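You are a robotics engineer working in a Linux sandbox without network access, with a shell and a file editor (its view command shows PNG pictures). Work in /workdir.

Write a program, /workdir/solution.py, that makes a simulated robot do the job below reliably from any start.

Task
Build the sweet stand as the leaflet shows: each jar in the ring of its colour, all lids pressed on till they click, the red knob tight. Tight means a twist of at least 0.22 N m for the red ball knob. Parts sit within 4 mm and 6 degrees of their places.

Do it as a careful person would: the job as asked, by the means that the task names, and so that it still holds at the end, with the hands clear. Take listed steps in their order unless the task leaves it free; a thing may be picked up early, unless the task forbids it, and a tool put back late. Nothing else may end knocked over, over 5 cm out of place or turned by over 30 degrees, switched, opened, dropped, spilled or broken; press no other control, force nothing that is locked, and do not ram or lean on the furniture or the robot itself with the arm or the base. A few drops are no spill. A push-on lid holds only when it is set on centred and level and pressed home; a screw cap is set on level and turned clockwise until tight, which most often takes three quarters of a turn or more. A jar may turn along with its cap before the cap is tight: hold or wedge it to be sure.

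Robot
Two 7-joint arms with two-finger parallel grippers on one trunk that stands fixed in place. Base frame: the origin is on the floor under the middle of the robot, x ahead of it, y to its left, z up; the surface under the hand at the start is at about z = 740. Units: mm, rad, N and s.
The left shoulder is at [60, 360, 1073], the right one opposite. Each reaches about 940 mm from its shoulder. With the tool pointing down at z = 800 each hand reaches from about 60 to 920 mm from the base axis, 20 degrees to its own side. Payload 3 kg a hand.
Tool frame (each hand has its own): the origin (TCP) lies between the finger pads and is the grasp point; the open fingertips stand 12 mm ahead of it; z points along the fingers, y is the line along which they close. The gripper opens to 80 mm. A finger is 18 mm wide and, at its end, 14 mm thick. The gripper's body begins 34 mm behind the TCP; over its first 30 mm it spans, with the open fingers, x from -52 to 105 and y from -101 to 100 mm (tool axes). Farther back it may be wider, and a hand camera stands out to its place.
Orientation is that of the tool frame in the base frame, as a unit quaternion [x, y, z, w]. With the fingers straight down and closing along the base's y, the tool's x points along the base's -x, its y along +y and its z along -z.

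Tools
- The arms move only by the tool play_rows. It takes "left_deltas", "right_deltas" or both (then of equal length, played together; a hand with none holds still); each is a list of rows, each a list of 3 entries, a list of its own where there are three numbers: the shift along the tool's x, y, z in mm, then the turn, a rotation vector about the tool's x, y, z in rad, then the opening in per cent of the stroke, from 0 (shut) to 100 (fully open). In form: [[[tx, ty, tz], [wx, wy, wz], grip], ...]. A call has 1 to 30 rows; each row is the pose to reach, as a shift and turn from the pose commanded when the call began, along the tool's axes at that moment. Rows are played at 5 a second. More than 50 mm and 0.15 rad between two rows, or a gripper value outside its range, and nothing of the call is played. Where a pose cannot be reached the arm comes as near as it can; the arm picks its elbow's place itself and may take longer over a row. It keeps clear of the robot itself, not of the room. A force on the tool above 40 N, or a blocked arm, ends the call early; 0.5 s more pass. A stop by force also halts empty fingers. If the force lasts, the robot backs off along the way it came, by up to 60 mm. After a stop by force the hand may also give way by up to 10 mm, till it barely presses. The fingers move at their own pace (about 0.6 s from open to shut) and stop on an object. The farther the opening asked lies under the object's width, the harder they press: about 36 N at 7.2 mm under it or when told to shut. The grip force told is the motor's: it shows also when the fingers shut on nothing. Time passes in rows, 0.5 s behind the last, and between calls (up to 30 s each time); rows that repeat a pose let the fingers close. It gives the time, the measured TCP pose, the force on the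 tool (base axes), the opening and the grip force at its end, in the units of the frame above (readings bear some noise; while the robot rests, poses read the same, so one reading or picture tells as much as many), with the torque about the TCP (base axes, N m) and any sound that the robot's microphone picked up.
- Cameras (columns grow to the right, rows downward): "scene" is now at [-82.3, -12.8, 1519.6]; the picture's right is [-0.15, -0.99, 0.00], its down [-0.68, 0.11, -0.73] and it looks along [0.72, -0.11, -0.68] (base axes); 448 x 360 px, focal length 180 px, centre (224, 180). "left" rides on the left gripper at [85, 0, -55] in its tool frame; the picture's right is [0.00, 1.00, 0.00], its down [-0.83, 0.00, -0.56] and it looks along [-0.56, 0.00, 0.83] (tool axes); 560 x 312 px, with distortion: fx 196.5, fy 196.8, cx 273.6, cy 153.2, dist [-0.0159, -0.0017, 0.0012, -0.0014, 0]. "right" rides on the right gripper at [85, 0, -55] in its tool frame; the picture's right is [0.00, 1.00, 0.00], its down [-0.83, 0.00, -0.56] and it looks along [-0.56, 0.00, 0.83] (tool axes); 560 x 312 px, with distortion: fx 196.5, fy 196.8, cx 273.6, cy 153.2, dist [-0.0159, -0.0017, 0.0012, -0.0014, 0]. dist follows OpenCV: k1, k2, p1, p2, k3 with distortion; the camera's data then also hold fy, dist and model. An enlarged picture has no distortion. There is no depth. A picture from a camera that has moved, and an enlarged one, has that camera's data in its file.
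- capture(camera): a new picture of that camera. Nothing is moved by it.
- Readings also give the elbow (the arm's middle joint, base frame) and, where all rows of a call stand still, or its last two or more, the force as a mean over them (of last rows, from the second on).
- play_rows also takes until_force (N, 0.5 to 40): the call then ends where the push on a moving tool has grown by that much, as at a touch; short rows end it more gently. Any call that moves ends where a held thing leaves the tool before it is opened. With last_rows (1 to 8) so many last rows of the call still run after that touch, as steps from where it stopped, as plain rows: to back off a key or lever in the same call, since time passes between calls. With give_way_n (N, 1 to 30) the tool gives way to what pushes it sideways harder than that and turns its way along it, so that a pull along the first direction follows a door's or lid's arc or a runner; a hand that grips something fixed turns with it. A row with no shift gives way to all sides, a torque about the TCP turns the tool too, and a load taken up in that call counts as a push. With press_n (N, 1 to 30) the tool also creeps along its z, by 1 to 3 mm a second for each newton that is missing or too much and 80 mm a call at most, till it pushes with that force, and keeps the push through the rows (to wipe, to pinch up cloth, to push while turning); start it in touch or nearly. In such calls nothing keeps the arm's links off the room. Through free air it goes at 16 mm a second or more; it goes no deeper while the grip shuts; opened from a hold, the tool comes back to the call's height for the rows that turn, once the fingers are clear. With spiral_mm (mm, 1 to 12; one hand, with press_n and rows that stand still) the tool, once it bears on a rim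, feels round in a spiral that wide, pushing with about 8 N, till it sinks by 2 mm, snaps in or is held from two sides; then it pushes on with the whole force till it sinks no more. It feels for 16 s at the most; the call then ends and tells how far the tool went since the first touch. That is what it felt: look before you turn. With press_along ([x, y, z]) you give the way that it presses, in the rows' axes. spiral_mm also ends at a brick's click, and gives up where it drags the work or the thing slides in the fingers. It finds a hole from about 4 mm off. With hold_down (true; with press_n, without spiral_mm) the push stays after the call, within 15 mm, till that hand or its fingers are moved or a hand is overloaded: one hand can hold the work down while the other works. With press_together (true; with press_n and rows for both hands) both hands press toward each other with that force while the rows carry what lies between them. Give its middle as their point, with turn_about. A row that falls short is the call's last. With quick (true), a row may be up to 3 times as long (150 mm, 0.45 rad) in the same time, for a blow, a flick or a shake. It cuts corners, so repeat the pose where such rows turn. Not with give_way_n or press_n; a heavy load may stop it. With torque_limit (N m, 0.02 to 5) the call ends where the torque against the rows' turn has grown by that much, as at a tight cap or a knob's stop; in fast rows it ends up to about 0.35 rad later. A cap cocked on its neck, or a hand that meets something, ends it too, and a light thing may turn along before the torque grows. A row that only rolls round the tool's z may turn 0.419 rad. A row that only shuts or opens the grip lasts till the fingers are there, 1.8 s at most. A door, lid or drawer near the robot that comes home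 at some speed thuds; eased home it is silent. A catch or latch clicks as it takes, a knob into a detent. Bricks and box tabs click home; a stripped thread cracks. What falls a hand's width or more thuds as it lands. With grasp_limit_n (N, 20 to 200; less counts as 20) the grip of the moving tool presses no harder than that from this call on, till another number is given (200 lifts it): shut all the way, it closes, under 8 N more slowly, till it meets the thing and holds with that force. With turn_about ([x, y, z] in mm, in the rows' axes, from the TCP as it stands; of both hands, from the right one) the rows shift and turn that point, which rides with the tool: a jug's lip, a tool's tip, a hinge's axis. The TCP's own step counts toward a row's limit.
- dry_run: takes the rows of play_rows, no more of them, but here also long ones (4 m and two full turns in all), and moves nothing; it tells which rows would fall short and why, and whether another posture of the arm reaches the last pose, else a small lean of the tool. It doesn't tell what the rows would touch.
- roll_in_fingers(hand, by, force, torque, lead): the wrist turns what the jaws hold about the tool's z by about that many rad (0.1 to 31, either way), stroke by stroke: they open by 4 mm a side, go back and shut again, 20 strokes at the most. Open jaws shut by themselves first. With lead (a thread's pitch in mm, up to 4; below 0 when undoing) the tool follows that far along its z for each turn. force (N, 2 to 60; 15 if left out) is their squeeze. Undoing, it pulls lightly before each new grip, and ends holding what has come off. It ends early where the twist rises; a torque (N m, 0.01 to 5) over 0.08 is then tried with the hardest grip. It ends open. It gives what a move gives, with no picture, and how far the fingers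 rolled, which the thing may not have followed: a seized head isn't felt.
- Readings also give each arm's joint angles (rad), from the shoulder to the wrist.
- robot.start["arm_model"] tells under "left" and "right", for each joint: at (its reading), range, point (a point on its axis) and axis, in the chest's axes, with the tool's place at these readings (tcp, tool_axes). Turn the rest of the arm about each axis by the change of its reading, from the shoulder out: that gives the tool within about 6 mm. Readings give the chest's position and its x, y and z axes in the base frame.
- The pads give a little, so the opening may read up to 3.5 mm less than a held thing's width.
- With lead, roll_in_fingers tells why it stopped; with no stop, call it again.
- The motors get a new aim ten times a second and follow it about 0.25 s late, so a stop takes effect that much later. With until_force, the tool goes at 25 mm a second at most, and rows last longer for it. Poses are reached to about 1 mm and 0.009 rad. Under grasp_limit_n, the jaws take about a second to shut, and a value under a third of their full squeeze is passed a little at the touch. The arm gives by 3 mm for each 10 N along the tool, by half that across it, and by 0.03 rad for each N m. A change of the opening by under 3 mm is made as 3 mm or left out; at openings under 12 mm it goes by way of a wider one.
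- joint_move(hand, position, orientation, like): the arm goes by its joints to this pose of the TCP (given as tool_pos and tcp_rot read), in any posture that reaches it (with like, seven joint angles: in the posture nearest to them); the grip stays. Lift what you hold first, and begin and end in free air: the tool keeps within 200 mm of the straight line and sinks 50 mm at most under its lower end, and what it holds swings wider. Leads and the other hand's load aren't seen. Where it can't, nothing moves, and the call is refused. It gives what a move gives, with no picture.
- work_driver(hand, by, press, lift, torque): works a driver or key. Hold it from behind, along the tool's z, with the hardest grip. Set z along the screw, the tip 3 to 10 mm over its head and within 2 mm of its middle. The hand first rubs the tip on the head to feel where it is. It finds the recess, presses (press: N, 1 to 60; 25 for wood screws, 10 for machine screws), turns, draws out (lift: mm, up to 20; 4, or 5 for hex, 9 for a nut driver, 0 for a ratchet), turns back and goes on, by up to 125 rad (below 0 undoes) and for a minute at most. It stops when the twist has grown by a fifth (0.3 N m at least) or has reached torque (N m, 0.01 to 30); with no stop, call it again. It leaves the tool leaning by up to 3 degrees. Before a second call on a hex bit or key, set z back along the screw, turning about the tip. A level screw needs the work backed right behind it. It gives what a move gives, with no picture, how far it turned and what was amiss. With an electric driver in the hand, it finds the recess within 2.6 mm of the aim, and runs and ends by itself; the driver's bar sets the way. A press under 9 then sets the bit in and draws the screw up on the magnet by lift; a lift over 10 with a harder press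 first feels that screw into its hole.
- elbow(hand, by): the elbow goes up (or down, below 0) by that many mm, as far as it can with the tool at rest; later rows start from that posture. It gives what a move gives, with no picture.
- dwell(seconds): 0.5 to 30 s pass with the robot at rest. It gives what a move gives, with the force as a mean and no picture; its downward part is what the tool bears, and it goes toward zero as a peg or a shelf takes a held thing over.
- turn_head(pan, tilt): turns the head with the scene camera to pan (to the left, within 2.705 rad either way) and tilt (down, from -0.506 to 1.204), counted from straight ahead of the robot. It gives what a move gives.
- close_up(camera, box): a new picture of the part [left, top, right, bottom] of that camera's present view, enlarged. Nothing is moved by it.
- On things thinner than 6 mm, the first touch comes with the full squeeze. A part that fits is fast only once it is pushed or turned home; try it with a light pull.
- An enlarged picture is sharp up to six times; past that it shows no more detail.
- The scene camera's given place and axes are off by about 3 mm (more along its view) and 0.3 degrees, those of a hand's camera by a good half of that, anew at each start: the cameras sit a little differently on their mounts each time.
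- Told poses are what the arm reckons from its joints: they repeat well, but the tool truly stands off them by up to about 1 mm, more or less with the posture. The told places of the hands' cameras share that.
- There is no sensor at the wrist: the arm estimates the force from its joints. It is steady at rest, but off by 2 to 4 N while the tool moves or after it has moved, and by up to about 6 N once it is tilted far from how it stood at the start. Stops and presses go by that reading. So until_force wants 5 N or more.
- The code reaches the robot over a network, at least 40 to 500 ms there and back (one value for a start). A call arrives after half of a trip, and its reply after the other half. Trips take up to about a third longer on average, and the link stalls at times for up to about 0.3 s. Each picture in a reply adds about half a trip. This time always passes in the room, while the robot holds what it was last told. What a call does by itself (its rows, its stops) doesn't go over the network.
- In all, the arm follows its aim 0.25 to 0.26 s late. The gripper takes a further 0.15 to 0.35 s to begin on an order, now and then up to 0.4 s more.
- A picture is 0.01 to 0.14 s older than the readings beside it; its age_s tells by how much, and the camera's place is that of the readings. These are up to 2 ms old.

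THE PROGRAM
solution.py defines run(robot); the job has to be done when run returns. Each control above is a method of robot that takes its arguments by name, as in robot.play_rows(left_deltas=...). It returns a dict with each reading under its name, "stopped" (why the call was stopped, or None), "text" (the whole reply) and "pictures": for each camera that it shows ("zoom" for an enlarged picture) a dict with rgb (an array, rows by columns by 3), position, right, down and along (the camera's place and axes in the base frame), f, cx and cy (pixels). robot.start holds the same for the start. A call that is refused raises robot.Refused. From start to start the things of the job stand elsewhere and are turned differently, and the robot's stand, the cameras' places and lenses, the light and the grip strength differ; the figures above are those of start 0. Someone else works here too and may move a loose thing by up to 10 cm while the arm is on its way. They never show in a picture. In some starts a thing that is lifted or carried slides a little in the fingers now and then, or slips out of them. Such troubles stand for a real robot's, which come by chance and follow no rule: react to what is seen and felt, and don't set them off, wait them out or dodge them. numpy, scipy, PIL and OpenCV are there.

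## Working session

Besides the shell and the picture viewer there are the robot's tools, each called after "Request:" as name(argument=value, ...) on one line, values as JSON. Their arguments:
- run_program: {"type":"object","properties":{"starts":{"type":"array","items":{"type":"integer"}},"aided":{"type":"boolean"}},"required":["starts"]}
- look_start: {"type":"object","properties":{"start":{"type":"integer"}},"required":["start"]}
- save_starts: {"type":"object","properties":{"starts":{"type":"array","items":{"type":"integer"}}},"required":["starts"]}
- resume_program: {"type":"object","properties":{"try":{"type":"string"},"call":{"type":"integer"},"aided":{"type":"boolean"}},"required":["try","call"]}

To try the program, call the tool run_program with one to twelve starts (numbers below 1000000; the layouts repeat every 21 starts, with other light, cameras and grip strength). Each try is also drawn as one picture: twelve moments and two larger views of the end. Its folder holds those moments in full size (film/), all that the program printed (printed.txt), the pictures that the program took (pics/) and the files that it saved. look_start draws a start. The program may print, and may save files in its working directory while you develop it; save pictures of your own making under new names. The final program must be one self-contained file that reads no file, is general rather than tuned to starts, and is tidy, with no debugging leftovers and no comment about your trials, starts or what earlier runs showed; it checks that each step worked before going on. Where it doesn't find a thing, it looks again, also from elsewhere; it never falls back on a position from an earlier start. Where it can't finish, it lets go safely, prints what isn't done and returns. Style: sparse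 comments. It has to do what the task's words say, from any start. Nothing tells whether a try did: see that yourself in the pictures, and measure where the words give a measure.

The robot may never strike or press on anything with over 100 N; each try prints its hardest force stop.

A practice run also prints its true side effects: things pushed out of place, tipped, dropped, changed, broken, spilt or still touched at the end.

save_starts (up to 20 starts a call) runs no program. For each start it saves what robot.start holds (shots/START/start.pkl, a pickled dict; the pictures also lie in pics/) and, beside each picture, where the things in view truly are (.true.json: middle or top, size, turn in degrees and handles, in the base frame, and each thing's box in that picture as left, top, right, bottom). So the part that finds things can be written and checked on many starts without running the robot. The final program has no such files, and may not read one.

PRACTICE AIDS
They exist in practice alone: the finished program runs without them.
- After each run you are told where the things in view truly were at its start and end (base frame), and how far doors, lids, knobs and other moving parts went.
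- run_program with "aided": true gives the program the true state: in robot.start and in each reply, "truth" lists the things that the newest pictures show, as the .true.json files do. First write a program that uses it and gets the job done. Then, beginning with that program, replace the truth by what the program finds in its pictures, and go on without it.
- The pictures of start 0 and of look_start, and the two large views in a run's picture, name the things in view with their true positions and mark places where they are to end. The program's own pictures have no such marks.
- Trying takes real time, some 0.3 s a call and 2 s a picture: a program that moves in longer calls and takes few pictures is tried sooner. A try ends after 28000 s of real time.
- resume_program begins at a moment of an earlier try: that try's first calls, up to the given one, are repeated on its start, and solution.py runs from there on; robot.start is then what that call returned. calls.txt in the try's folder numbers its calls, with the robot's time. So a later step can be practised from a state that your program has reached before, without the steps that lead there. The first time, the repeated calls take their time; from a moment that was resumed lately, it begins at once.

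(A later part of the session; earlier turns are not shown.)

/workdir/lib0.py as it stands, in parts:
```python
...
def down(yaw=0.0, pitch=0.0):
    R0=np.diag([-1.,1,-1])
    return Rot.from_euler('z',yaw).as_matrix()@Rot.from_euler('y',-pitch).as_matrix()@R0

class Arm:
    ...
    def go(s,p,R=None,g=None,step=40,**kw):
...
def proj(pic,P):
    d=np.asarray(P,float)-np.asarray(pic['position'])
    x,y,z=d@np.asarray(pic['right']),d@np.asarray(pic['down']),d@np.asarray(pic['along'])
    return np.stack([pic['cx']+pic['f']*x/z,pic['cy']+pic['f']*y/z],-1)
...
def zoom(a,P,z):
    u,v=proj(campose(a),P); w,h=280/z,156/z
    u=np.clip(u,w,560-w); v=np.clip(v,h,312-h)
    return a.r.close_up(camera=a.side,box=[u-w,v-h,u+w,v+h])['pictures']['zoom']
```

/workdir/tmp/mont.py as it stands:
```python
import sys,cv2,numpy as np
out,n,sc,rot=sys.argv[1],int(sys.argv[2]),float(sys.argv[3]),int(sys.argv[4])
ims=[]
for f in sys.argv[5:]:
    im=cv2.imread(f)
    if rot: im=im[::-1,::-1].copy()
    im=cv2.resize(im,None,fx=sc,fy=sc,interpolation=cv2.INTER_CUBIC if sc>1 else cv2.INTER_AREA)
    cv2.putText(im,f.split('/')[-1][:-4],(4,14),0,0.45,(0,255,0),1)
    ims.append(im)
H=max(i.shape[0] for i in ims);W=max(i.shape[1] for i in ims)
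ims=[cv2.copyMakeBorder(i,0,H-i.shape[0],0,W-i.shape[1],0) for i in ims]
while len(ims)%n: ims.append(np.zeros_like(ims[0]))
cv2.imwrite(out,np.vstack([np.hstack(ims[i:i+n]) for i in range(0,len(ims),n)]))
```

Request:
run_program(starts=[0], aided=true)

```text
start 0: the program ran to its end; ended at 15 s after 26 calls; force stops 0; side effects: none; picture: runs/004_start0/film.png
truly, at the start (base frame, mm): sweet stand base middle [752.0, -142.0, 874.0], turned -90.0 degrees; red sweet jar middle [712.0, 181.0, 781.0], turned 108.0 degrees; yellow sweet jar middle [603.0, 104.0, 781.0], turned 27.0 degrees; green sweet jar middle [713.0, 29.0, 781.0], turned 13.0 degrees; blue sweet jar middle [601.0, 256.0, 781.0], turned 13.0 degrees; orange sweet jar middle [603.0, 28.0, 781.0], turned 89.0 degrees; pink sweet jar middle [713.0, 105.0, 781.0], turned -174.0 degrees; purple sweet jar middle [602.0, 180.0, 781.0], turned -112.0 degrees; white sweet jar middle [711.0, 257.0, 781.0], turned 176.0 degrees; long spacer sleeve middle [821.0, 258.0, 806.0], turned 0.0 degrees; short spacer sleeve middle [801.0, 138.0, 774.0], turned -143.0 degrees; upper tier middle [759.0, -513.0, 764.0], turned -90.0 degrees; jar lid middle [596.0, -193.0, 754.0], turned 94.0 degrees; jar lid middle [597.0, -339.0, 758.0], turned -96.0 degrees; jar lid middle [737.0, -342.0, 758.0], turned 0.0 degrees; jar lid middle [825.0, -385.0, 758.0], turned -86.0 degrees
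truly, at the end (base frame, mm): sweet stand base middle [752.0, -142.0, 874.0], turned -90.0 degrees; red sweet jar middle [712.0, 181.0, 781.0], turned 108.0 degrees; yellow sweet jar middle [603.0, 104.0, 781.0], turned 27.0 degrees; green sweet jar middle [713.0, 29.0, 781.0], turned 13.0 degrees; blue sweet jar middle [601.0, 256.0, 781.0], turned 13.0 degrees; orange sweet jar middle [603.0, 28.0, 781.0], turned 89.0 degrees; pink sweet jar middle [713.0, 105.0, 781.0], turned -174.0 degrees; purple sweet jar middle [602.0, 180.0, 781.0], turned -112.0 degrees; white sweet jar middle [711.0, 257.0, 781.0], turned 176.0 degrees; long spacer sleeve middle [821.0, 258.0, 806.0], turned 0.0 degrees; short spacer sleeve middle [801.0, 138.0, 774.0], turned -143.0 degrees; upper tier middle [759.0, -513.0, 764.0], turned -90.0 degrees; jar lid middle [596.0, -193.0, 754.0], turned 94.0 degrees; jar lid middle [737.0, -342.0, 758.0], turned 0.0 degrees; jar lid middle [825.0, -385.0, 758.0], turned -86.0 degrees; jar lid middle [606.0, -583.0, 758.0], turned -6.0 degrees
right go [ 780. -430.  980.] -> [ 779.5 -429.5  982.5] None []
right go [ 560. -250.  950.] -> [ 560.3 -250.6  947.7] None []
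right go [ 520. -250.  860.] -> [ 555.6 -249.7  936.7] None []
left go [480. 120. 870.] -> [480.4 119.8 870.3] None []
left go [600. 120. 950.] -> [599.6 119.3 949.4] None []
left go [780. 120. 900.] -> [780.3 120.  901.2] None []
```

```bash
cd /workdir; P=runs/004_start0/pics; ls $P/*.png | xargs -n1 basename | tr '\n' ' '; Z=($(ls $P/*.png | grep -v 000_)); python3 tmp/mont.py tmp/m.png 3 1 1 ${Z[@]:0:8};  python3 tmp/mont.py tmp/m2.png 3 1 1 ${Z[@]:8:12}
```

```text
000_left.png 000_right.png 000_scene.png 002_zoom.png 003_zoom.png 004_zoom.png 005_zoom.png 006_zoom.png 007_zoom.png 008_zoom.png 009_zoom.png 011_right.png 012_zoom.png 014_zoom.png 016_right.png 017_zoom.png 018_zoom.png 021_left.png 022_zoom.png 025_left.png 026_zoom.png 027_zoom.png 028_zoom.png 
```

View /workdir/tmp/m.png

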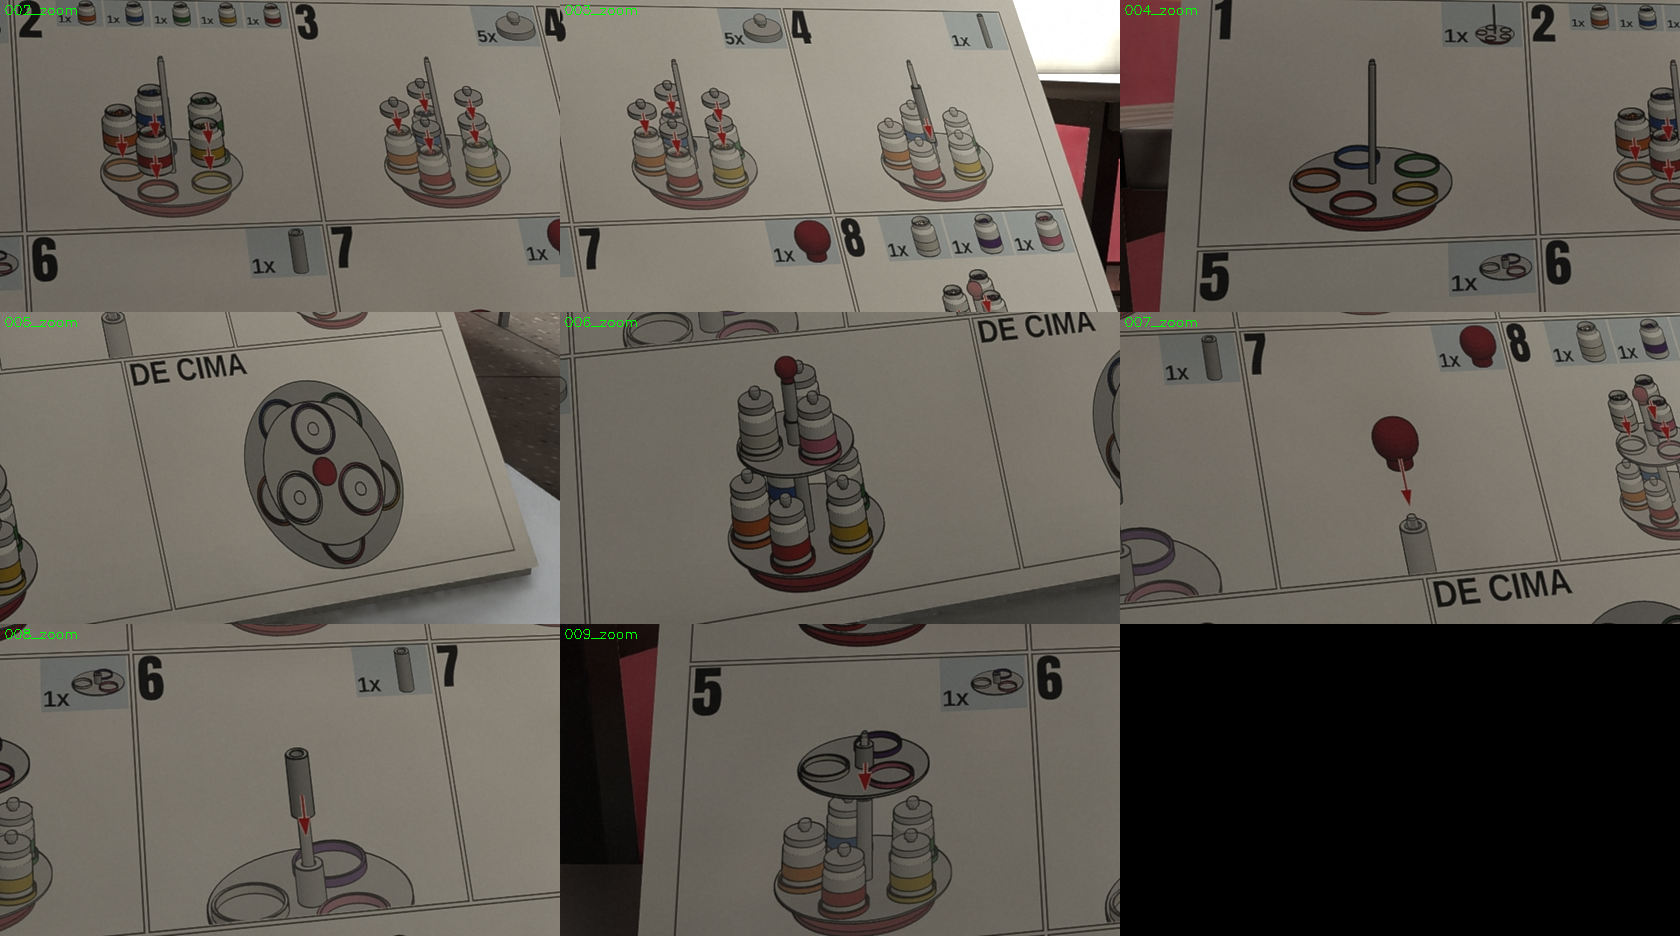

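View /workdir/tmp/m2.png

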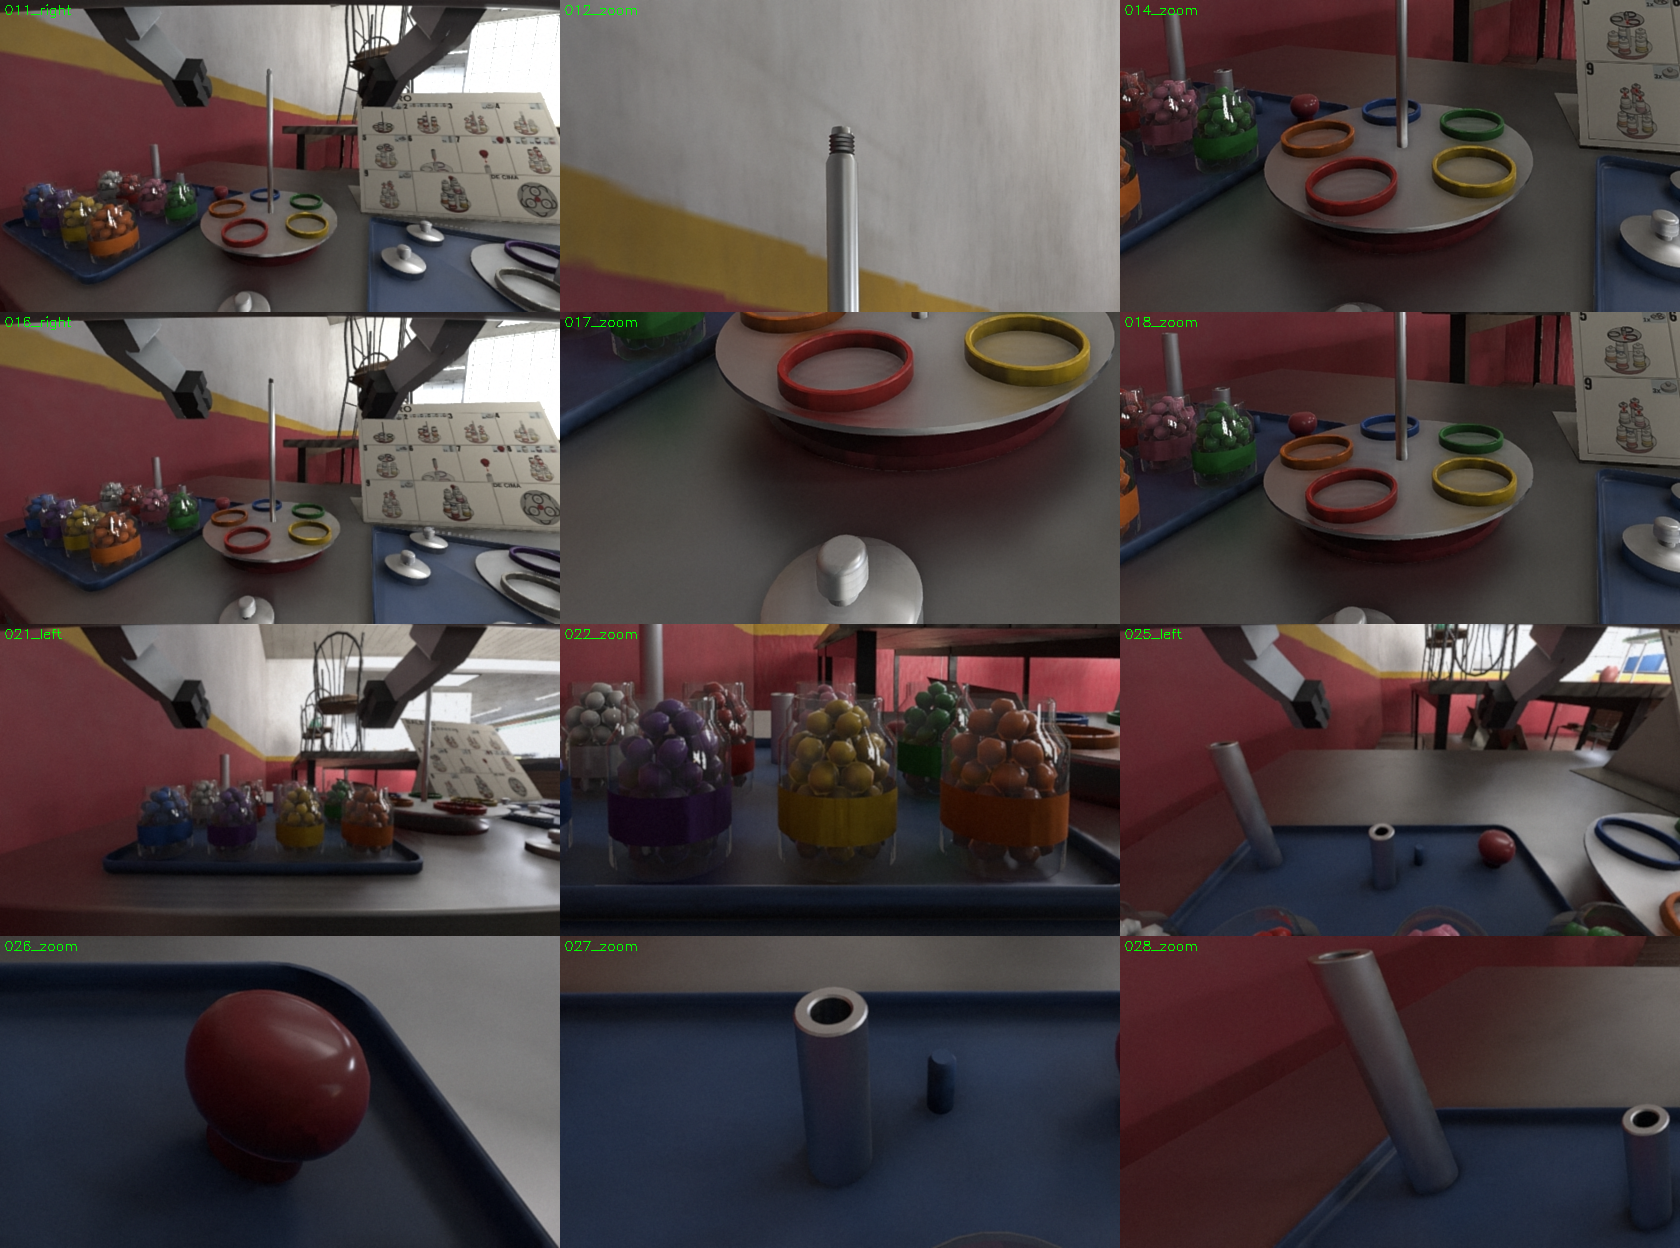

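```bash
cd /workdir; cat > kin.py <<'E'
import numpy as np
from scipy.spatial.transform import Rotation as Rot
class Kin:
    def __init__(s,model,chest):
        s.at=np.array(model['at']); s.lim=np.array(model['range'])
        s.pt=np.array(model['point'])+chest; s.ax=np.array(model['axis']); s.ax/=np.linalg.norm(s.ax,axis=1)[:,None]
        s.tcp=np.array(model['tcp'])+chest; s.R0=Rot.from_matrix(np.array(model['tool_axes']).T).as_matrix()
    def fk(s,q):
        R=np.eye(3); t=np.zeros(3); P=[];A=[]
        for i in range(7):
            P.append(R@s.pt[i]+t); A.append(R@s.ax[i])
            Ri=Rot.from_rotvec(s.ax[i]*(q[i]-s.at[i])).as_matrix()
            t=t+R@(s.pt[i]-Ri@s.pt[i]); R=R@Ri
        return R@s.tcp+t,R@s.R0,np.array(P),np.array(A)
E
python3 -c "
import pickle,numpy as np
from kin import *
d=pickle.load(open('shots/0/start.pkl','rb'))
np.set_printoptions(precision=3,suppress=True)
for s in ('left','right'):
    k=Kin(d['arm_model'][s],np.array(d['chest position']))
    for x in k.fk(np.zeros(7)): print(x)
print(k.fk([-0.663, 0.307, 0.695, 2.257, 0.728, -0.218, -0.85])[:2])
"
cat lib0.py > solution.py; cat >> solution.py <<'E'
def run(robot):
    L=Arm(robot,'left'); R=Arm(robot,'right')
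    o=L.go([560,100,1090],down(-1.57,0.95))
    for yaw,g in ((0,100),(1.57,100),(1.57,30),(-1.57,100)):
        o=R.go([560,-230,1040 if yaw else 1000],down(yaw,0.0),g)
        print(o['text'])
        o=robot.capture(camera='left')
        zoom(L,R.p+[0,0,90],1.5)
        if g<100: zoom(L,R.p+[0,0,20],4)
    o=R.go([560,-230,1040],down(0,0.0),100)
    zoom(R,R.p+[0,45,0],4);zoom(R,R.p+[0,-45,0],4)
    o=R.go([560,-230,1040],down(0,0.0),0)
    zoom(R,R.p,3)
E
```

```text
[ -28.038  360.052 1979.707]
[[ 1. -0.  0.]
 [ 0.  1. -0.]
 [-0.  0.  1.]]
[[  60.1    360.1   1072.8  ]
 [  60.1    360.1   1072.8  ]
 [  60.111  360.087 1388.809]
 [ 142.563  360.108 1388.776]
 [  60.029  360.054 1772.788]
 [  60.029  360.054 1772.788]
 [ -27.95   360.03  1879.707]]
[[ 0.  0. -1.]
 [-0.  1.  0.]
 [ 0. -0. -1.]
 [-0.  1.  0.]
 [ 0.  0. -1.]
 [-0.  1.  0.]
 [-0.  0. -1.]]
[ -27.852 -359.86  1979.805]
[[ 1.  0.  0.]
 [-0.  1.  0.]
 [-0. -0.  1.]]
[[  60.1   -359.9   1072.8  ]
 [  60.1   -359.9   1072.8  ]
 [  60.055 -359.913 1388.814]
 [ 142.598 -359.939 1388.847]
 [  60.152 -359.89  1772.858]
 [  60.152 -359.89  1772.858]
 [ -27.806 -359.89  1879.805]]
[[ 0.  0.  1.]
 [-0.  1.  0.]
 [-0.  0.  1.]
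 [ 0.  1. -0.]
 [-0.  0.  1.]
 [ 0.  1. -0.]
 [ 0.  0.  1.]]
(array([ 700.639, -428.616, 1000.081]), array([[-0.698,  0.003,  0.717],
       [ 0.001,  1.   , -0.003],
       [-0.717, -0.002, -0.698]]))
```

Request:
run_program(starts=[7], aided=true)

```text
start 7: the program ran to its end; ended at 22 s after 19 calls; force stops 0; side effects: none; picture: runs/005_start7/film.png
truly, at the start (base frame, mm): sweet stand base middle [757.0, -191.0, 874.0], turned -86.0 degrees; red sweet jar middle [717.0, 147.0, 781.0], turned 107.0 degrees; yellow sweet jar middle [560.0, -94.0, 777.0], turned -6.0 degrees; green sweet jar middle [716.0, -5.0, 781.0], turned 12.0 degrees; blue sweet jar middle [591.0, 203.0, 781.0], turned 9.0 degrees; orange sweet jar middle [606.0, -4.0, 781.0], turned 88.0 degrees; pink sweet jar middle [716.0, 71.0, 781.0], turned -175.0 degrees; purple sweet jar middle [621.0, 103.0, 781.0], turned 99.0 degrees; white sweet jar middle [718.0, 223.0, 781.0], turned 175.0 degrees; long spacer sleeve middle [828.0, 222.0, 806.0], turned 0.0 degrees; short spacer sleeve middle [826.0, 17.0, 774.0], turned 123.0 degrees; upper tier middle [778.0, -571.0, 764.0], turned -91.0 degrees; jar lid middle [581.0, -286.0, 754.0], turned 22.0 degrees; jar lid middle [680.0, -398.0, 758.0], turned -1.0 degrees; jar lid middle [760.0, -400.0, 758.0], turned -1.0 degrees; jar lid middle [840.0, -402.0, 758.0], turned -1.0 degrees
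truly, at the end (base frame, mm): sweet stand base middle [757.0, -191.0, 874.0], turned -86.0 degrees; red sweet jar middle [717.0, 147.0, 781.0], turned 107.0 degrees; yellow sweet jar middle [560.0, -94.0, 777.0], turned -6.0 degrees; green sweet jar middle [716.0, -5.0, 781.0], turned 12.0 degrees; blue sweet jar middle [591.0, 203.0, 781.0], turned 9.0 degrees; orange sweet jar middle [606.0, -4.0, 781.0], turned 88.0 degrees; pink sweet jar middle [716.0, 71.0, 781.0], turned -175.0 degrees; purple sweet jar middle [621.0, 103.0, 781.0], turned 99.0 degrees; white sweet jar middle [718.0, 223.0, 781.0], turned 175.0 degrees; long spacer sleeve middle [828.0, 222.0, 806.0], turned 0.0 degrees; short spacer sleeve middle [826.0, 17.0, 774.0], turned 123.0 degrees; upper tier middle [778.0, -571.0, 764.0], turned -91.0 degrees; jar lid middle [581.0, -286.0, 754.0], turned 22.0 degrees; jar lid middle [680.0, -398.0, 758.0], turned -1.0 degrees; jar lid middle [760.0, -400.0, 758.0], turned -1.0 degrees; jar lid middle [840.0, -402.0, 758.0], turned -1.0 degrees
37, -0.316, 2.217, 1.134, 1.026, -1.976]
left_elbow: [130.1, 345.0, 1391.8]
right_tool_pos: [559.8, -230.0, 1039.5]
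right_tcp_rot: [0.708, -0.707, -0.001, 0.0]
right_wrist_force: [0.3, -0.3, -0.1]
right_wrist_torque: [-0.02, 0.11, -0.2]
right_opening: 80.1
right_finger_force: 0.0
right_joint angles: [0.124, -0.059, 0.127, 2.224, 0.012, 0.977, -1.326]
right_elbow: [120.9, -341.9, 1393.0]
right joints allow a turn about the tool's z of: [3.316, -2.269]
chest position: [0.2, -0.0, 1073.0]
chest axes: [[1.0, 0.0, -0.0001], [0.0, 1.0, 0.0], [0.0001, 0.0, 1.0]]
head pan, tilt: [-0.29, 0.794]
right go [ 560. -230. 1040.] -> [ 559.6 -230.2 1040.4] None []
time: 10.0
left_tool_pos: [559.9, 99.8, 1089.8]
left_tcp_rot: [0.629, 0.629, -0.322, 0.323]
left_wrist_force: [-0.1, 1.4, -1.0]
left_wrist_torque: [-0.22, 0.14, -0.01]
left_opening: 80.1
left_finger_force: 0.0
left_joint angles: [0.581, -0.037, -0.316, 2.217, 1.134, 1.026, -1.976]
left_elbow: [130.1, 345.0, 1391.8]
right_tool_pos: [559.6, -230.2, 1040.4]
right_tcp_rot: [-0.706, 0.708, -0.002, 0.002]
right_wrist_force: [1.1, 1.8, -0.1]
right_wrist_torque: [-0.28, 0.24, -0.02]
right_opening: 23.8
right_finger_force: 0.2
right_joint angles: [0.124, -0.061, 0.129, 2.225, 0.009, 0.972, -1.319]
right_elbow: [120.1, -342.1, 1393.0]
right joints allow a turn about the tool's z of: [3.316, -2.269]
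chest position: [0.1, -0.0, 1073.0]
chest axes: [[1.0, 0.0, 0.0], [0.0, 1.0, 0.0], [0.0, 0.0, 1.0]]
head pan, tilt: [-0.29, 0.794]
right go [ 560. -230. 1040.] -> [ 560.  -229.7 1040.2] None []
time: 16.0
left_tool_pos: [560.0, 99.8, 1089.7]
left_tcp_rot: [0.629, 0.629, -0.322, 0.323]
left_wrist_force: [0.3, 1.2, -0.9]
left_wrist_torque: [-0.21, 0.17, -0.04]
left_opening: 80.1
left_finger_force: 0.2
left_joint angles: [0.581, -0.037, -0.316, 2.217, 1.134, 1.026, -1.976]
left_elbow: [130.1, 345.0, 1391.8]
right_tool_pos: [560.0, -229.7, 1040.2]
right_tcp_rot: [0.707, 0.707, -0.001, -0.001]
right_wrist_force: [0.3, 0.6, 0.6]
right_wrist_torque: [-0.24, 0.18, -0.01]
right_opening: 79.4
right_finger_force: 0.2
right_joint angles: [0.045, -0.056, 0.208, 2.217, 0.016, 0.983, 1.812]
right_elbow: [122.0, -340.0, 1392.8]
right joints allow a turn about the tool's z of: [0.175, -5.411]
chest position: [0.1, -0.0, 1073.0]
chest axes: [[1.0, 0.0, 0.0], [0.0, 1.0, 0.0], [0.0, 0.0, 1.0]]
head pan, tilt: [-0.29, 0.794]
right go [ 560. -230. 1040.] -> [ 559.8 -230.  1039.9] None []
right go [ 560. -230. 1040.] -> [ 560.1 -229.9 1040. ] None []
```

```bash
cd /workdir; P=runs/005_start7/pics; Z=($(ls $P/*.png | grep -v 000_)); python3 tmp/mont.py tmp/m.png 3 1 1 ${Z[@]}; cat runs/005_start7/calls.txt | tr '\n' ';'
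```

```text
1 3.2 s play_rows;2 4.7 s play_rows;3 4.8 s capture;4 5.0 s close_up;5 8.2 s play_rows;6 8.3 s capture;7 8.6 s close_up;8 10.0 s play_rows;9 10.2 s capture;10 10.4 s close_up;11 10.6 s close_up;12 16.0 s play_rows;13 16.1 s capture;14 16.3 s close_up;15 19.5 s play_rows;16 19.6 s close_up;17 19.8 s close_up;18 21.3 s play_rows;19 21.5 s close_up;
```

View /workdir/tmp/m.png

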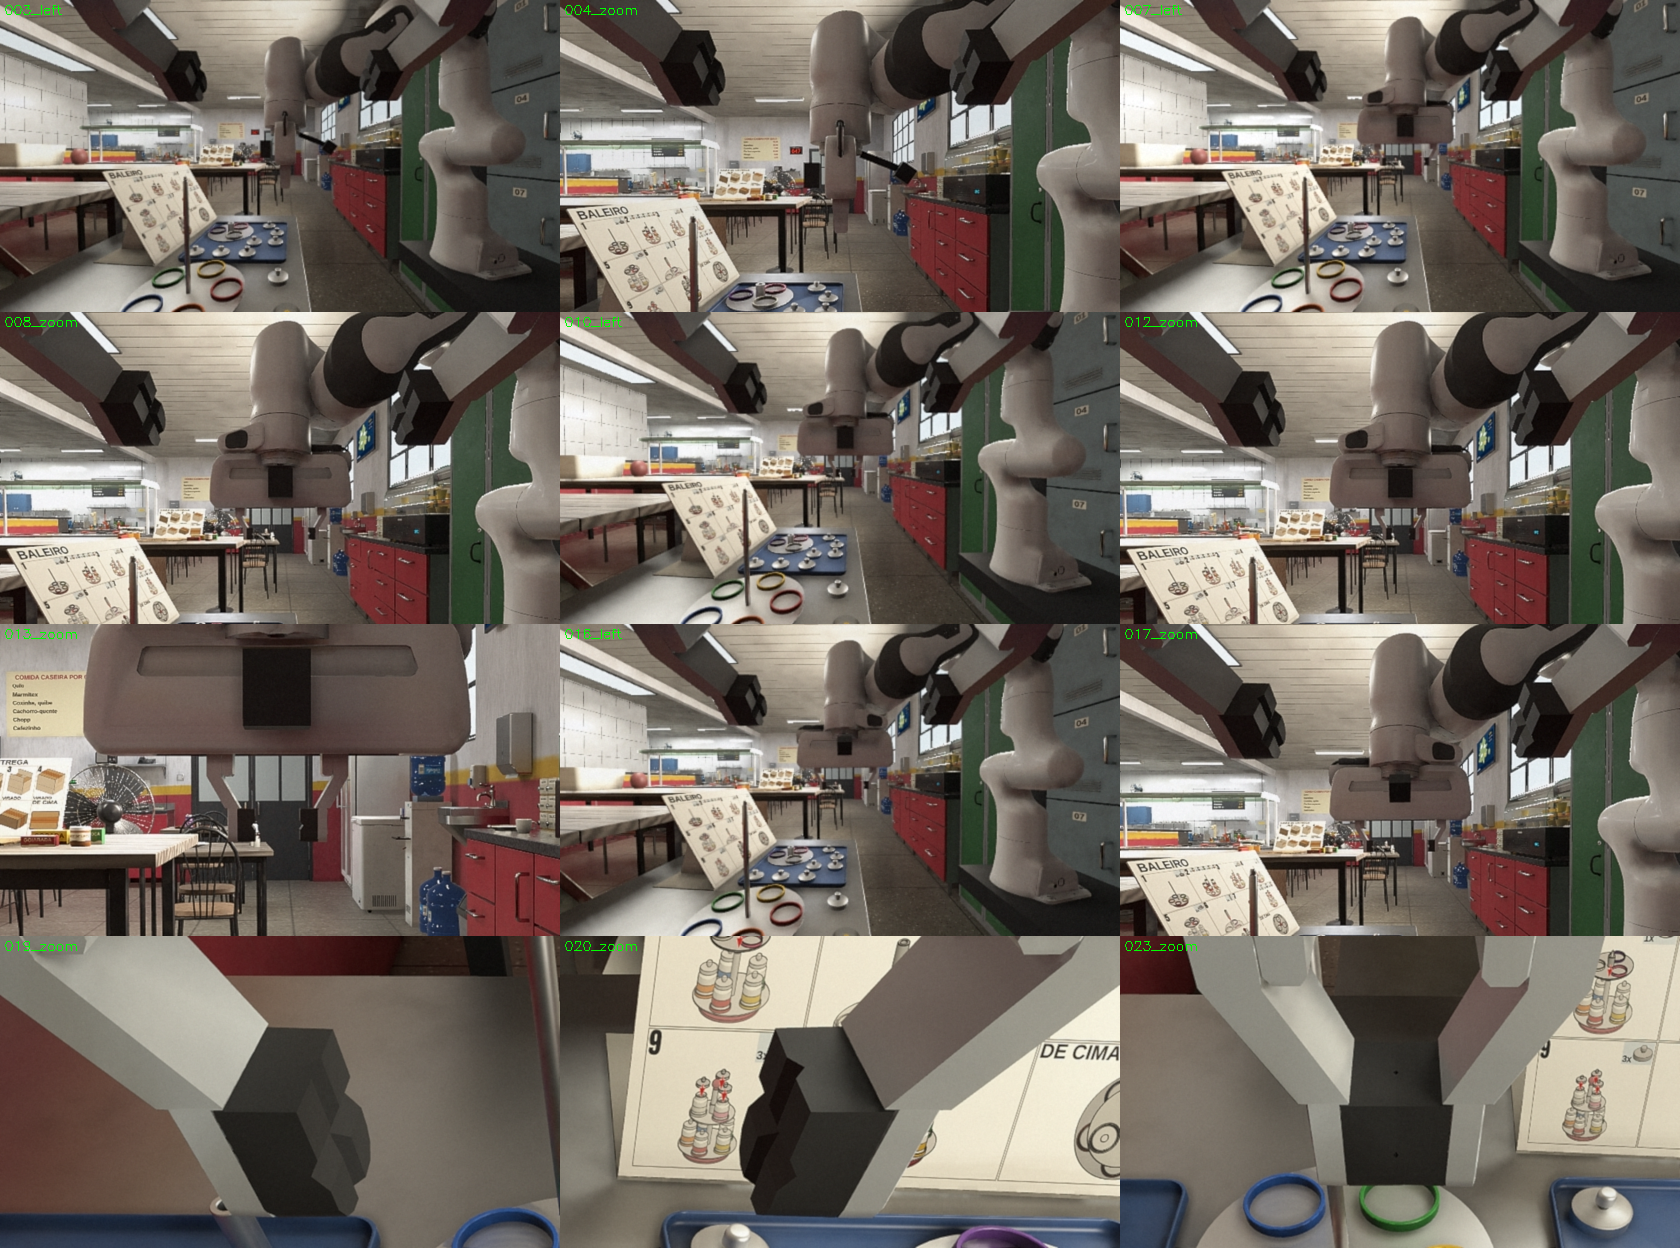

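```bash
cd /workdir; cat > tmp/rect.py <<'E'
import cv2,numpy as np,json,sys
sys.path.insert(0,'/workdir')
from lib0 import proj
def load(f):
    p=json.load(open(f+'.json')); p['rgb']=cv2.imread(f+'.png')[...,::-1]; return p
def rect(p,O,U,V,ur,vr,sc=3,grid=20,gain=1.0):
    us=np.arange(ur[0],ur[1],1/sc); vs=np.arange(vr[1],vr[0],-1/sc)
    P=np.array(O,float)+us[None,:,None]*np.array(U,float)+vs[:,None,None]*np.array(V,float)
    m=proj(p,P).astype(np.float32)-0.5
    im=cv2.remap(np.ascontiguousarray(p['rgb'][...,::-1]),m[...,0],m[...,1],cv2.INTER_CUBIC)
    im=np.clip(im*gain,0,255).astype(np.uint8)
    ov=im.copy()
    for u in range(int(np.ceil(ur[0]/grid))*grid,int(ur[1]),grid):
        x=int(round((u-ur[0])*sc)); cv2.line(ov,(x,0),(x,im.shape[0]),(0,255,0),1); cv2.putText(im,str(u),(x+1,10),0,0.35,(0,255,255),1)
    for v in range(int(np.ceil(vr[0]/grid))*grid,int(vr[1]),grid):
        y=int(round((vr[1]-v)*sc)); cv2.line(ov,(0,y),(im.shape[1],y),(0,255,0),1); cv2.putText(im,str(v),(0,y-1),0,0.35,(0,255,255),1)
    return cv2.addWeighted(im,0.8,ov,0.2,0)
def hs(ims):
    H=max(i.shape[0] for i in ims)
    return np.hstack([cv2.copyMakeBorder(i,0,H-i.shape[0],0,4,0) for i in ims])
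E
python3 - <<'E'
import sys; sys.path.insert(0,'/workdir/tmp')
from rect import *
P='/workdir/runs/005_start7/pics/'
a=rect(load(P+'004_zoom'),[560,-230,1000],[-1,0,0],[0,0,1],(-80,200),(-30,310),2.2,gain=1.6)
b=rect(load(P+'008_zoom'),[560,-230,1040],[-1,0,0],[0,0,1],(-120,130),(-30,310),2.2,gain=1.6)
c=rect(load(P+'017_zoom'),[560,-230,1040],[-1,0,0],[0,0,1],(-120,130),(-30,310),2.2,gain=1.6)
cv2.imwrite('/workdir/tmp/m.png',hs([a,b,c]))
P='/workdir/runs/004_start0/pics/'
a=rect(load(P+'022_zoom'),[603,104,744],[0,-1,0],[0,0,1],(-40,40),(-10,90),6,10,gain=1.8)
b=rect(load(P+'012_zoom'),[752,-142,1000],[0.4,-0.92,0],[0,0,1],(-20,20),(-30,20),12,5)
c=rect(load(P+'026_zoom'),[823,30,744],[0,-1,0],[0,0,1],(-40,40),(-20,60),6,10,gain=1.8)
cv2.imwrite('/workdir/tmp/m2.png',hs([a,b,c]))
E
```

```text
(no output)
```

View /workdir/tmp/m.png

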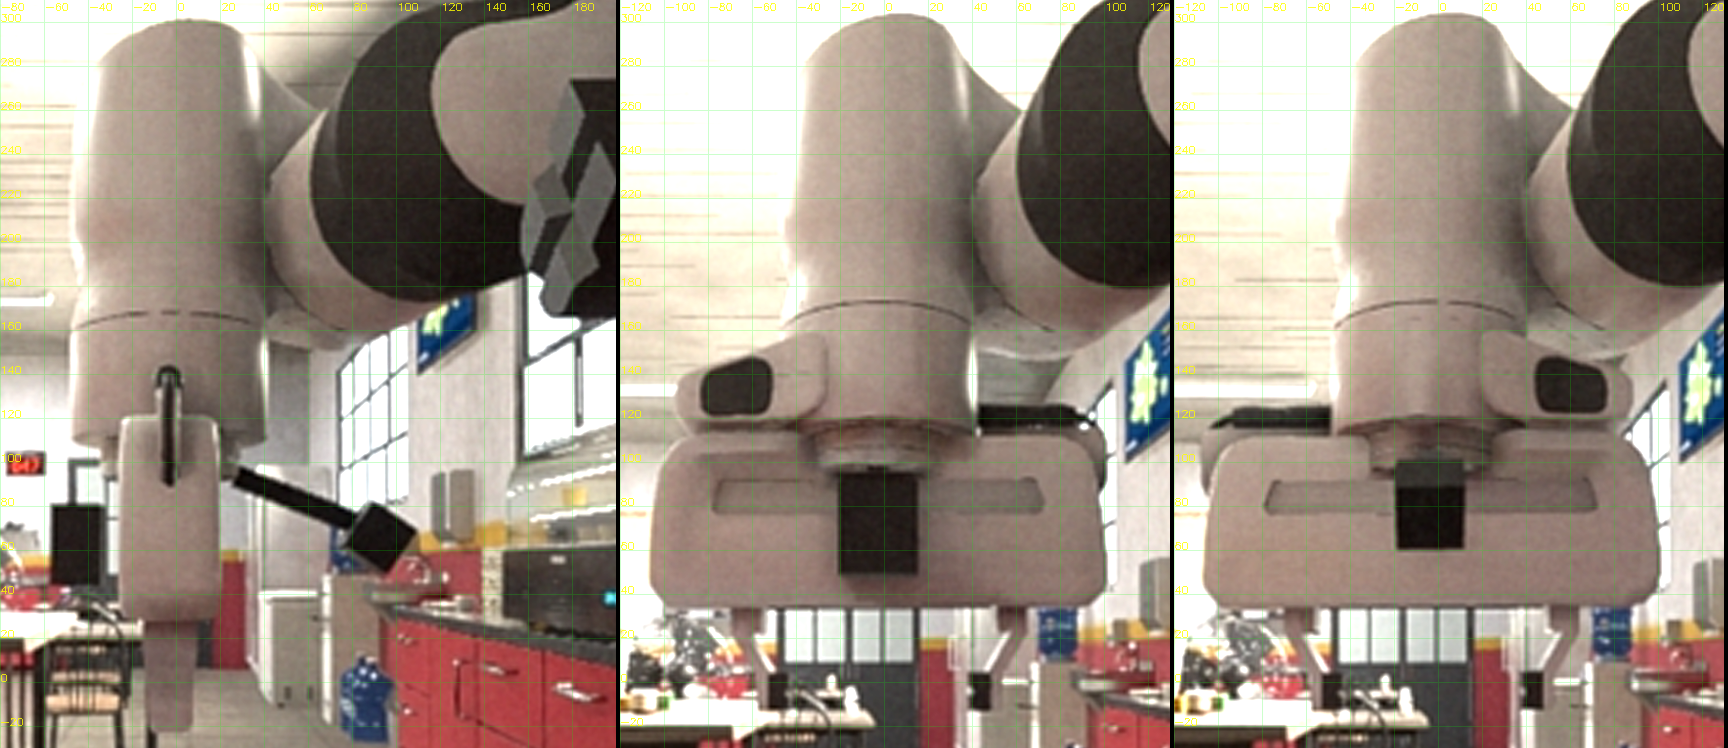

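View /workdir/tmp/m2.png

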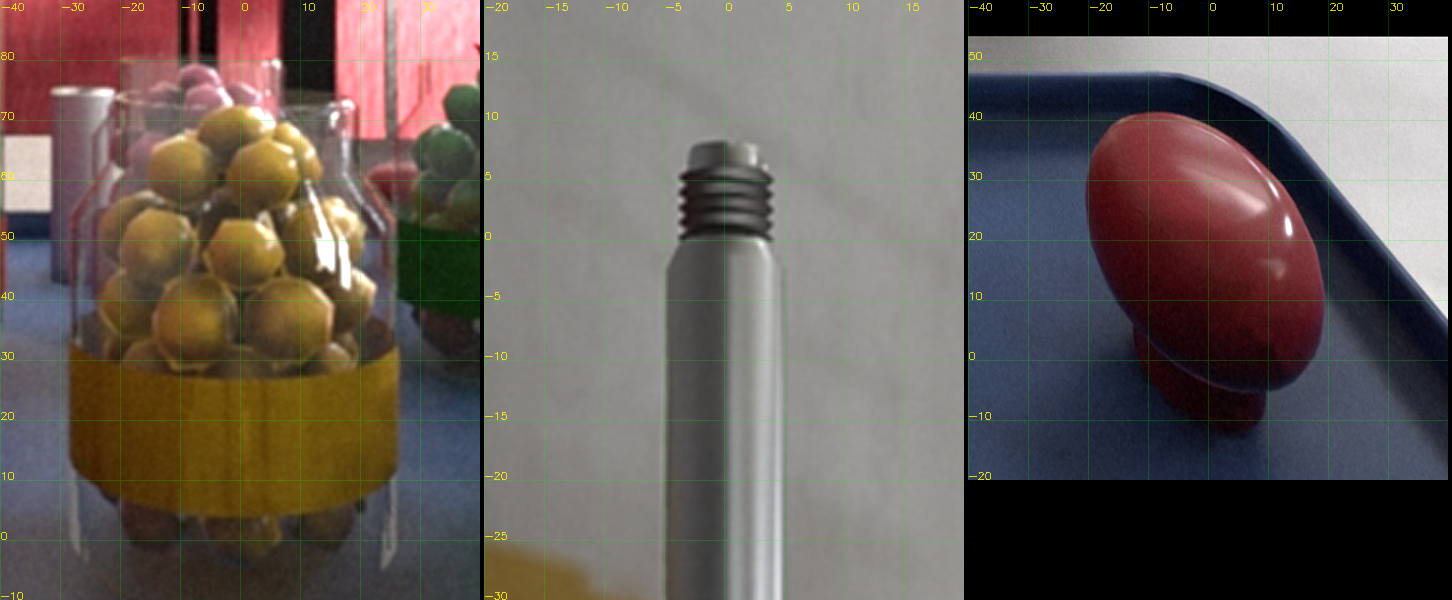

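```bash
cd /workdir; cat >> lib0.py <<'E'
def look(a,P,yaw,pitch,dist,z):
    R=down(yaw,pitch)
    p=np.array(P,float)-R@np.array([-0.5622,0,0.8269])*dist-R@np.array([85,0,-55])
    a.go(p,R)
    return zoom(a,P,z)
E
cat lib0.py > solution.py; cat >> solution.py <<'E'
def run(robot):
    L=Arm(robot,'left'); R=Arm(robot,'right')
    L.go([450,350,1050])
    B=[752,-142,780]
    R.go([600,-350,1100])
    look(R,B,0,0,400,2.2); look(R,B,0.9,0,400,2.2); look(R,B,0.3,-0.5,380,1.9); look(R,B,-0.8,0,400,2.2)
    R.go([550,-300,1100],down())
    look(R,B,0.3,0.5,300,2.5)
    R.go([550,-400,1050],down())
    T=[759,-513,750]
    look(R,T,0,0,260,1.9); look(R,T,0.9,0,260,1.9); look(R,T,0.,-0.5,260,1.6); look(R,T,-0.9,0,260,1.9);look(R,T,0,0.5,260,2.5)
    D=[597,-339,758]
    R.go([550,-400,1000],down())
    look(R,D,0,-0.55,200,4); look(R,D,0,0,200,4); look(R,D,0.0,0.3,200,4)
    R.go([600,-450,950],down(1.2,0.3))
    look(R,D,1.57,0.6,220,5)
    K=[822,30,760]
    L.go([650,100,1000])
    look(L,K,0,0,200,5); look(L,K,-0.9,0.0,200,5);look(L,K,-0.3,0.3,200,5)
    L.go([600,300,1100],down())
    R.go([550,-300,1100],down(0.3,0))
    R.go([752,-142,1060],down(0.3,0),40)
    R.go([752,-142,992],down(0.3,0),40)
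    o=R.go([752,-142,992],down(0.3,0),0); print(o['text'])
    o=robot.play_rows(right_deltas=[[[0,0,0],[0,0,0.02*k],0] for k in range(1,11)]); print(o['text'])
    o=robot.play_rows(right_deltas=[[[0,0,-k],[0,0,0],0] for k in range(1,11)],until_force=25); print(o['text'])
    o=robot.dwell(seconds=1); print(o['text'])
E
```

```text
(no output)
```

Request:
run_program(starts=[0], aided=true)

```text
start 0: the program ran to its end; ended at 66 s after 49 calls; force stops 0; side effects: ss base is still touched; picture: runs/006_start0/film.png
truly, at the start (base frame, mm): sweet stand base middle [752.0, -142.0, 874.0], turned -90.0 degrees; red sweet jar middle [712.0, 181.0, 781.0], turned 108.0 degrees; yellow sweet jar middle [603.0, 104.0, 781.0], turned 27.0 degrees; green sweet jar middle [713.0, 29.0, 781.0], turned 13.0 degrees; blue sweet jar middle [601.0, 256.0, 781.0], turned 13.0 degrees; orange sweet jar middle [603.0, 28.0, 781.0], turned 89.0 degrees; pink sweet jar middle [713.0, 105.0, 781.0], turned -174.0 degrees; purple sweet jar middle [602.0, 180.0, 781.0], turned -112.0 degrees; white sweet jar middle [711.0, 257.0, 781.0], turned 176.0 degrees; long spacer sleeve middle [821.0, 258.0, 806.0], turned 0.0 degrees; short spacer sleeve middle [801.0, 138.0, 774.0], turned -143.0 degrees; upper tier middle [759.0, -513.0, 764.0], turned -90.0 degrees; jar lid middle [596.0, -193.0, 754.0], turned 94.0 degrees; jar lid middle [597.0, -339.0, 758.0], turned -96.0 degrees; jar lid middle [737.0, -342.0, 758.0], turned 0.0 degrees; jar lid middle [825.0, -385.0, 758.0], turned -86.0 degrees
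truly, at the end (base frame, mm): sweet stand base middle [752.0, -141.0, 877.0], turned -90.0 degrees; red sweet jar middle [712.0, 181.0, 781.0], turned 108.0 degrees; yellow sweet jar middle [603.0, 104.0, 781.0], turned 27.0 degrees; green sweet jar middle [713.0, 29.0, 781.0], turned 13.0 degrees; blue sweet jar middle [601.0, 256.0, 781.0], turned 13.0 degrees; orange sweet jar middle [603.0, 28.0, 781.0], turned 89.0 degrees; pink sweet jar middle [713.0, 105.0, 781.0], turned -174.0 degrees; purple sweet jar middle [602.0, 180.0, 781.0], turned -112.0 degrees; white sweet jar middle [711.0, 257.0, 781.0], turned 176.0 degrees; long spacer sleeve middle [821.0, 258.0, 806.0], turned 0.0 degrees; short spacer sleeve middle [801.0, 138.0, 774.0], turned -143.0 degrees; upper tier middle [759.0, -513.0, 764.0], turned -90.0 degrees; jar lid middle [596.0, -193.0, 754.0], turned 94.0 degrees; jar lid middle [597.0, -339.0, 758.0], turned -96.0 degrees; jar lid middle [737.0, -342.0, 758.0], turned 0.0 degrees; jar lid middle [825.0, -385.0, 758.0], turned -86.0 degrees
0.754]
time: 62.3
left_tool_pos: [601.7, 300.2, 1100.6]
left_tcp_rot: [0.003, 1.0, 0.0, 0.0]
left_wrist_force: [0.9, 0.3, 0.0]
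left_wrist_torque: [-0.1, 0.4, -0.13]
left_opening: 80.0
left_finger_force: 0.1
left_joint angles: [0.145, -0.028, -0.035, 2.026, -0.002, 1.145, 0.106]
left_elbow: [133.1, 352.0, 1390.7]
right_tool_pos: [752.0, -142.2, 992.8]
right_tcp_rot: [-0.049, 0.999, 0.0, 0.0]
right_wrist_force: [0.6, 1.7, 0.2]
right_wrist_torque: [-0.04, -0.33, 0.09]
right_opening: 9.9
right_finger_force: 35.9
right_joint angles: [-0.276, 0.819, 0.862, 1.328, -0.618, 1.271, 0.506]
right_elbow: [333.9, -373.0, 1250.1]
right joints allow a turn about the tool's z of: [1.745, -4.363]
chest position: [0.1, 0.1, 1072.8]
chest axes: [[1.0, 0.0, 0.0], [0.0, 1.0, 0.0], [0.0, 0.0, 1.0]]
head pan, tilt: [-0.155, 0.754]
time: 64.8
left_tool_pos: [602.1, 300.2, 1100.1]
left_tcp_rot: [0.003, 1.0, 0.0, -0.001]
left_wrist_force: [0.9, 0.4, 0.3]
left_wrist_torque: [-0.11, 0.39, -0.13]
left_opening: 80.0
left_finger_force: 0.1
left_joint angles: [0.145, -0.028, -0.035, 2.026, -0.002, 1.145, 0.106]
left_elbow: [133.1, 352.0, 1390.7]
right_tool_pos: [752.3, -142.3, 995.0]
right_tcp_rot: [-0.047, 0.999, 0.001, -0.002]
right_wrist_force: [0.7, 1.0, -19.2]
right_wrist_torque: [-0.15, 0.15, 0.02]
right_opening: 9.9
right_finger_force: 35.9
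right_joint angles: [-0.274, 0.817, 0.86, 1.323, -0.613, 1.276, 0.506]
right_elbow: [334.1, -372.0, 1249.9]
right joints allow a turn about the tool's z of: [1.745, -4.363]
chest position: [0.6, -0.0, 1072.8]
chest axes: [[1.0, 0.0, -0.0005], [0.0, 1.0, 0.0001], [0.0005, -0.0001, 1.0]]
head pan, tilt: [-0.155, 0.754]
time: 66.4
left_tool_pos: [602.1, 300.2, 1100.1]
left_tcp_rot: [0.003, 1.0, 0.0, -0.001]
left_wrist_force: [0.8, 0.3, 0.1]
left_mean force: [0.92, 0.41, 0.18]
left_wrist_torque: [-0.09, 0.38, -0.11]
left_opening: 80.0
left_finger_force: 0.1
left_joint angles: [0.145, -0.028, -0.035, 2.026, -0.002, 1.145, 0.106]
left_elbow: [133.1, 352.0, 1390.7]
right_tool_pos: [752.3, -141.9, 995.1]
right_tcp_rot: [-0.048, 0.999, 0.0, -0.001]
right_wrist_force: [0.9, 1.7, -18.8]
right_mean force: [0.87, 1.6, -19.03]
right_wrist_torque: [-0.15, 0.13, 0.05]
right_opening: 9.9
right_finger_force: 36.2
right_joint angles: [-0.272, 0.817, 0.86, 1.321, -0.614, 1.278, 0.506]
right_elbow: [334.1, -372.0, 1249.9]
chest position: [0.6, -0.0, 1072.8]
chest axes: [[1.0, 0.0, -0.0005], [0.0, 1.0, 0.0001], [0.0005, -0.0001, 1.0]]
head pan, tilt: [-0.155, 0.754]
```

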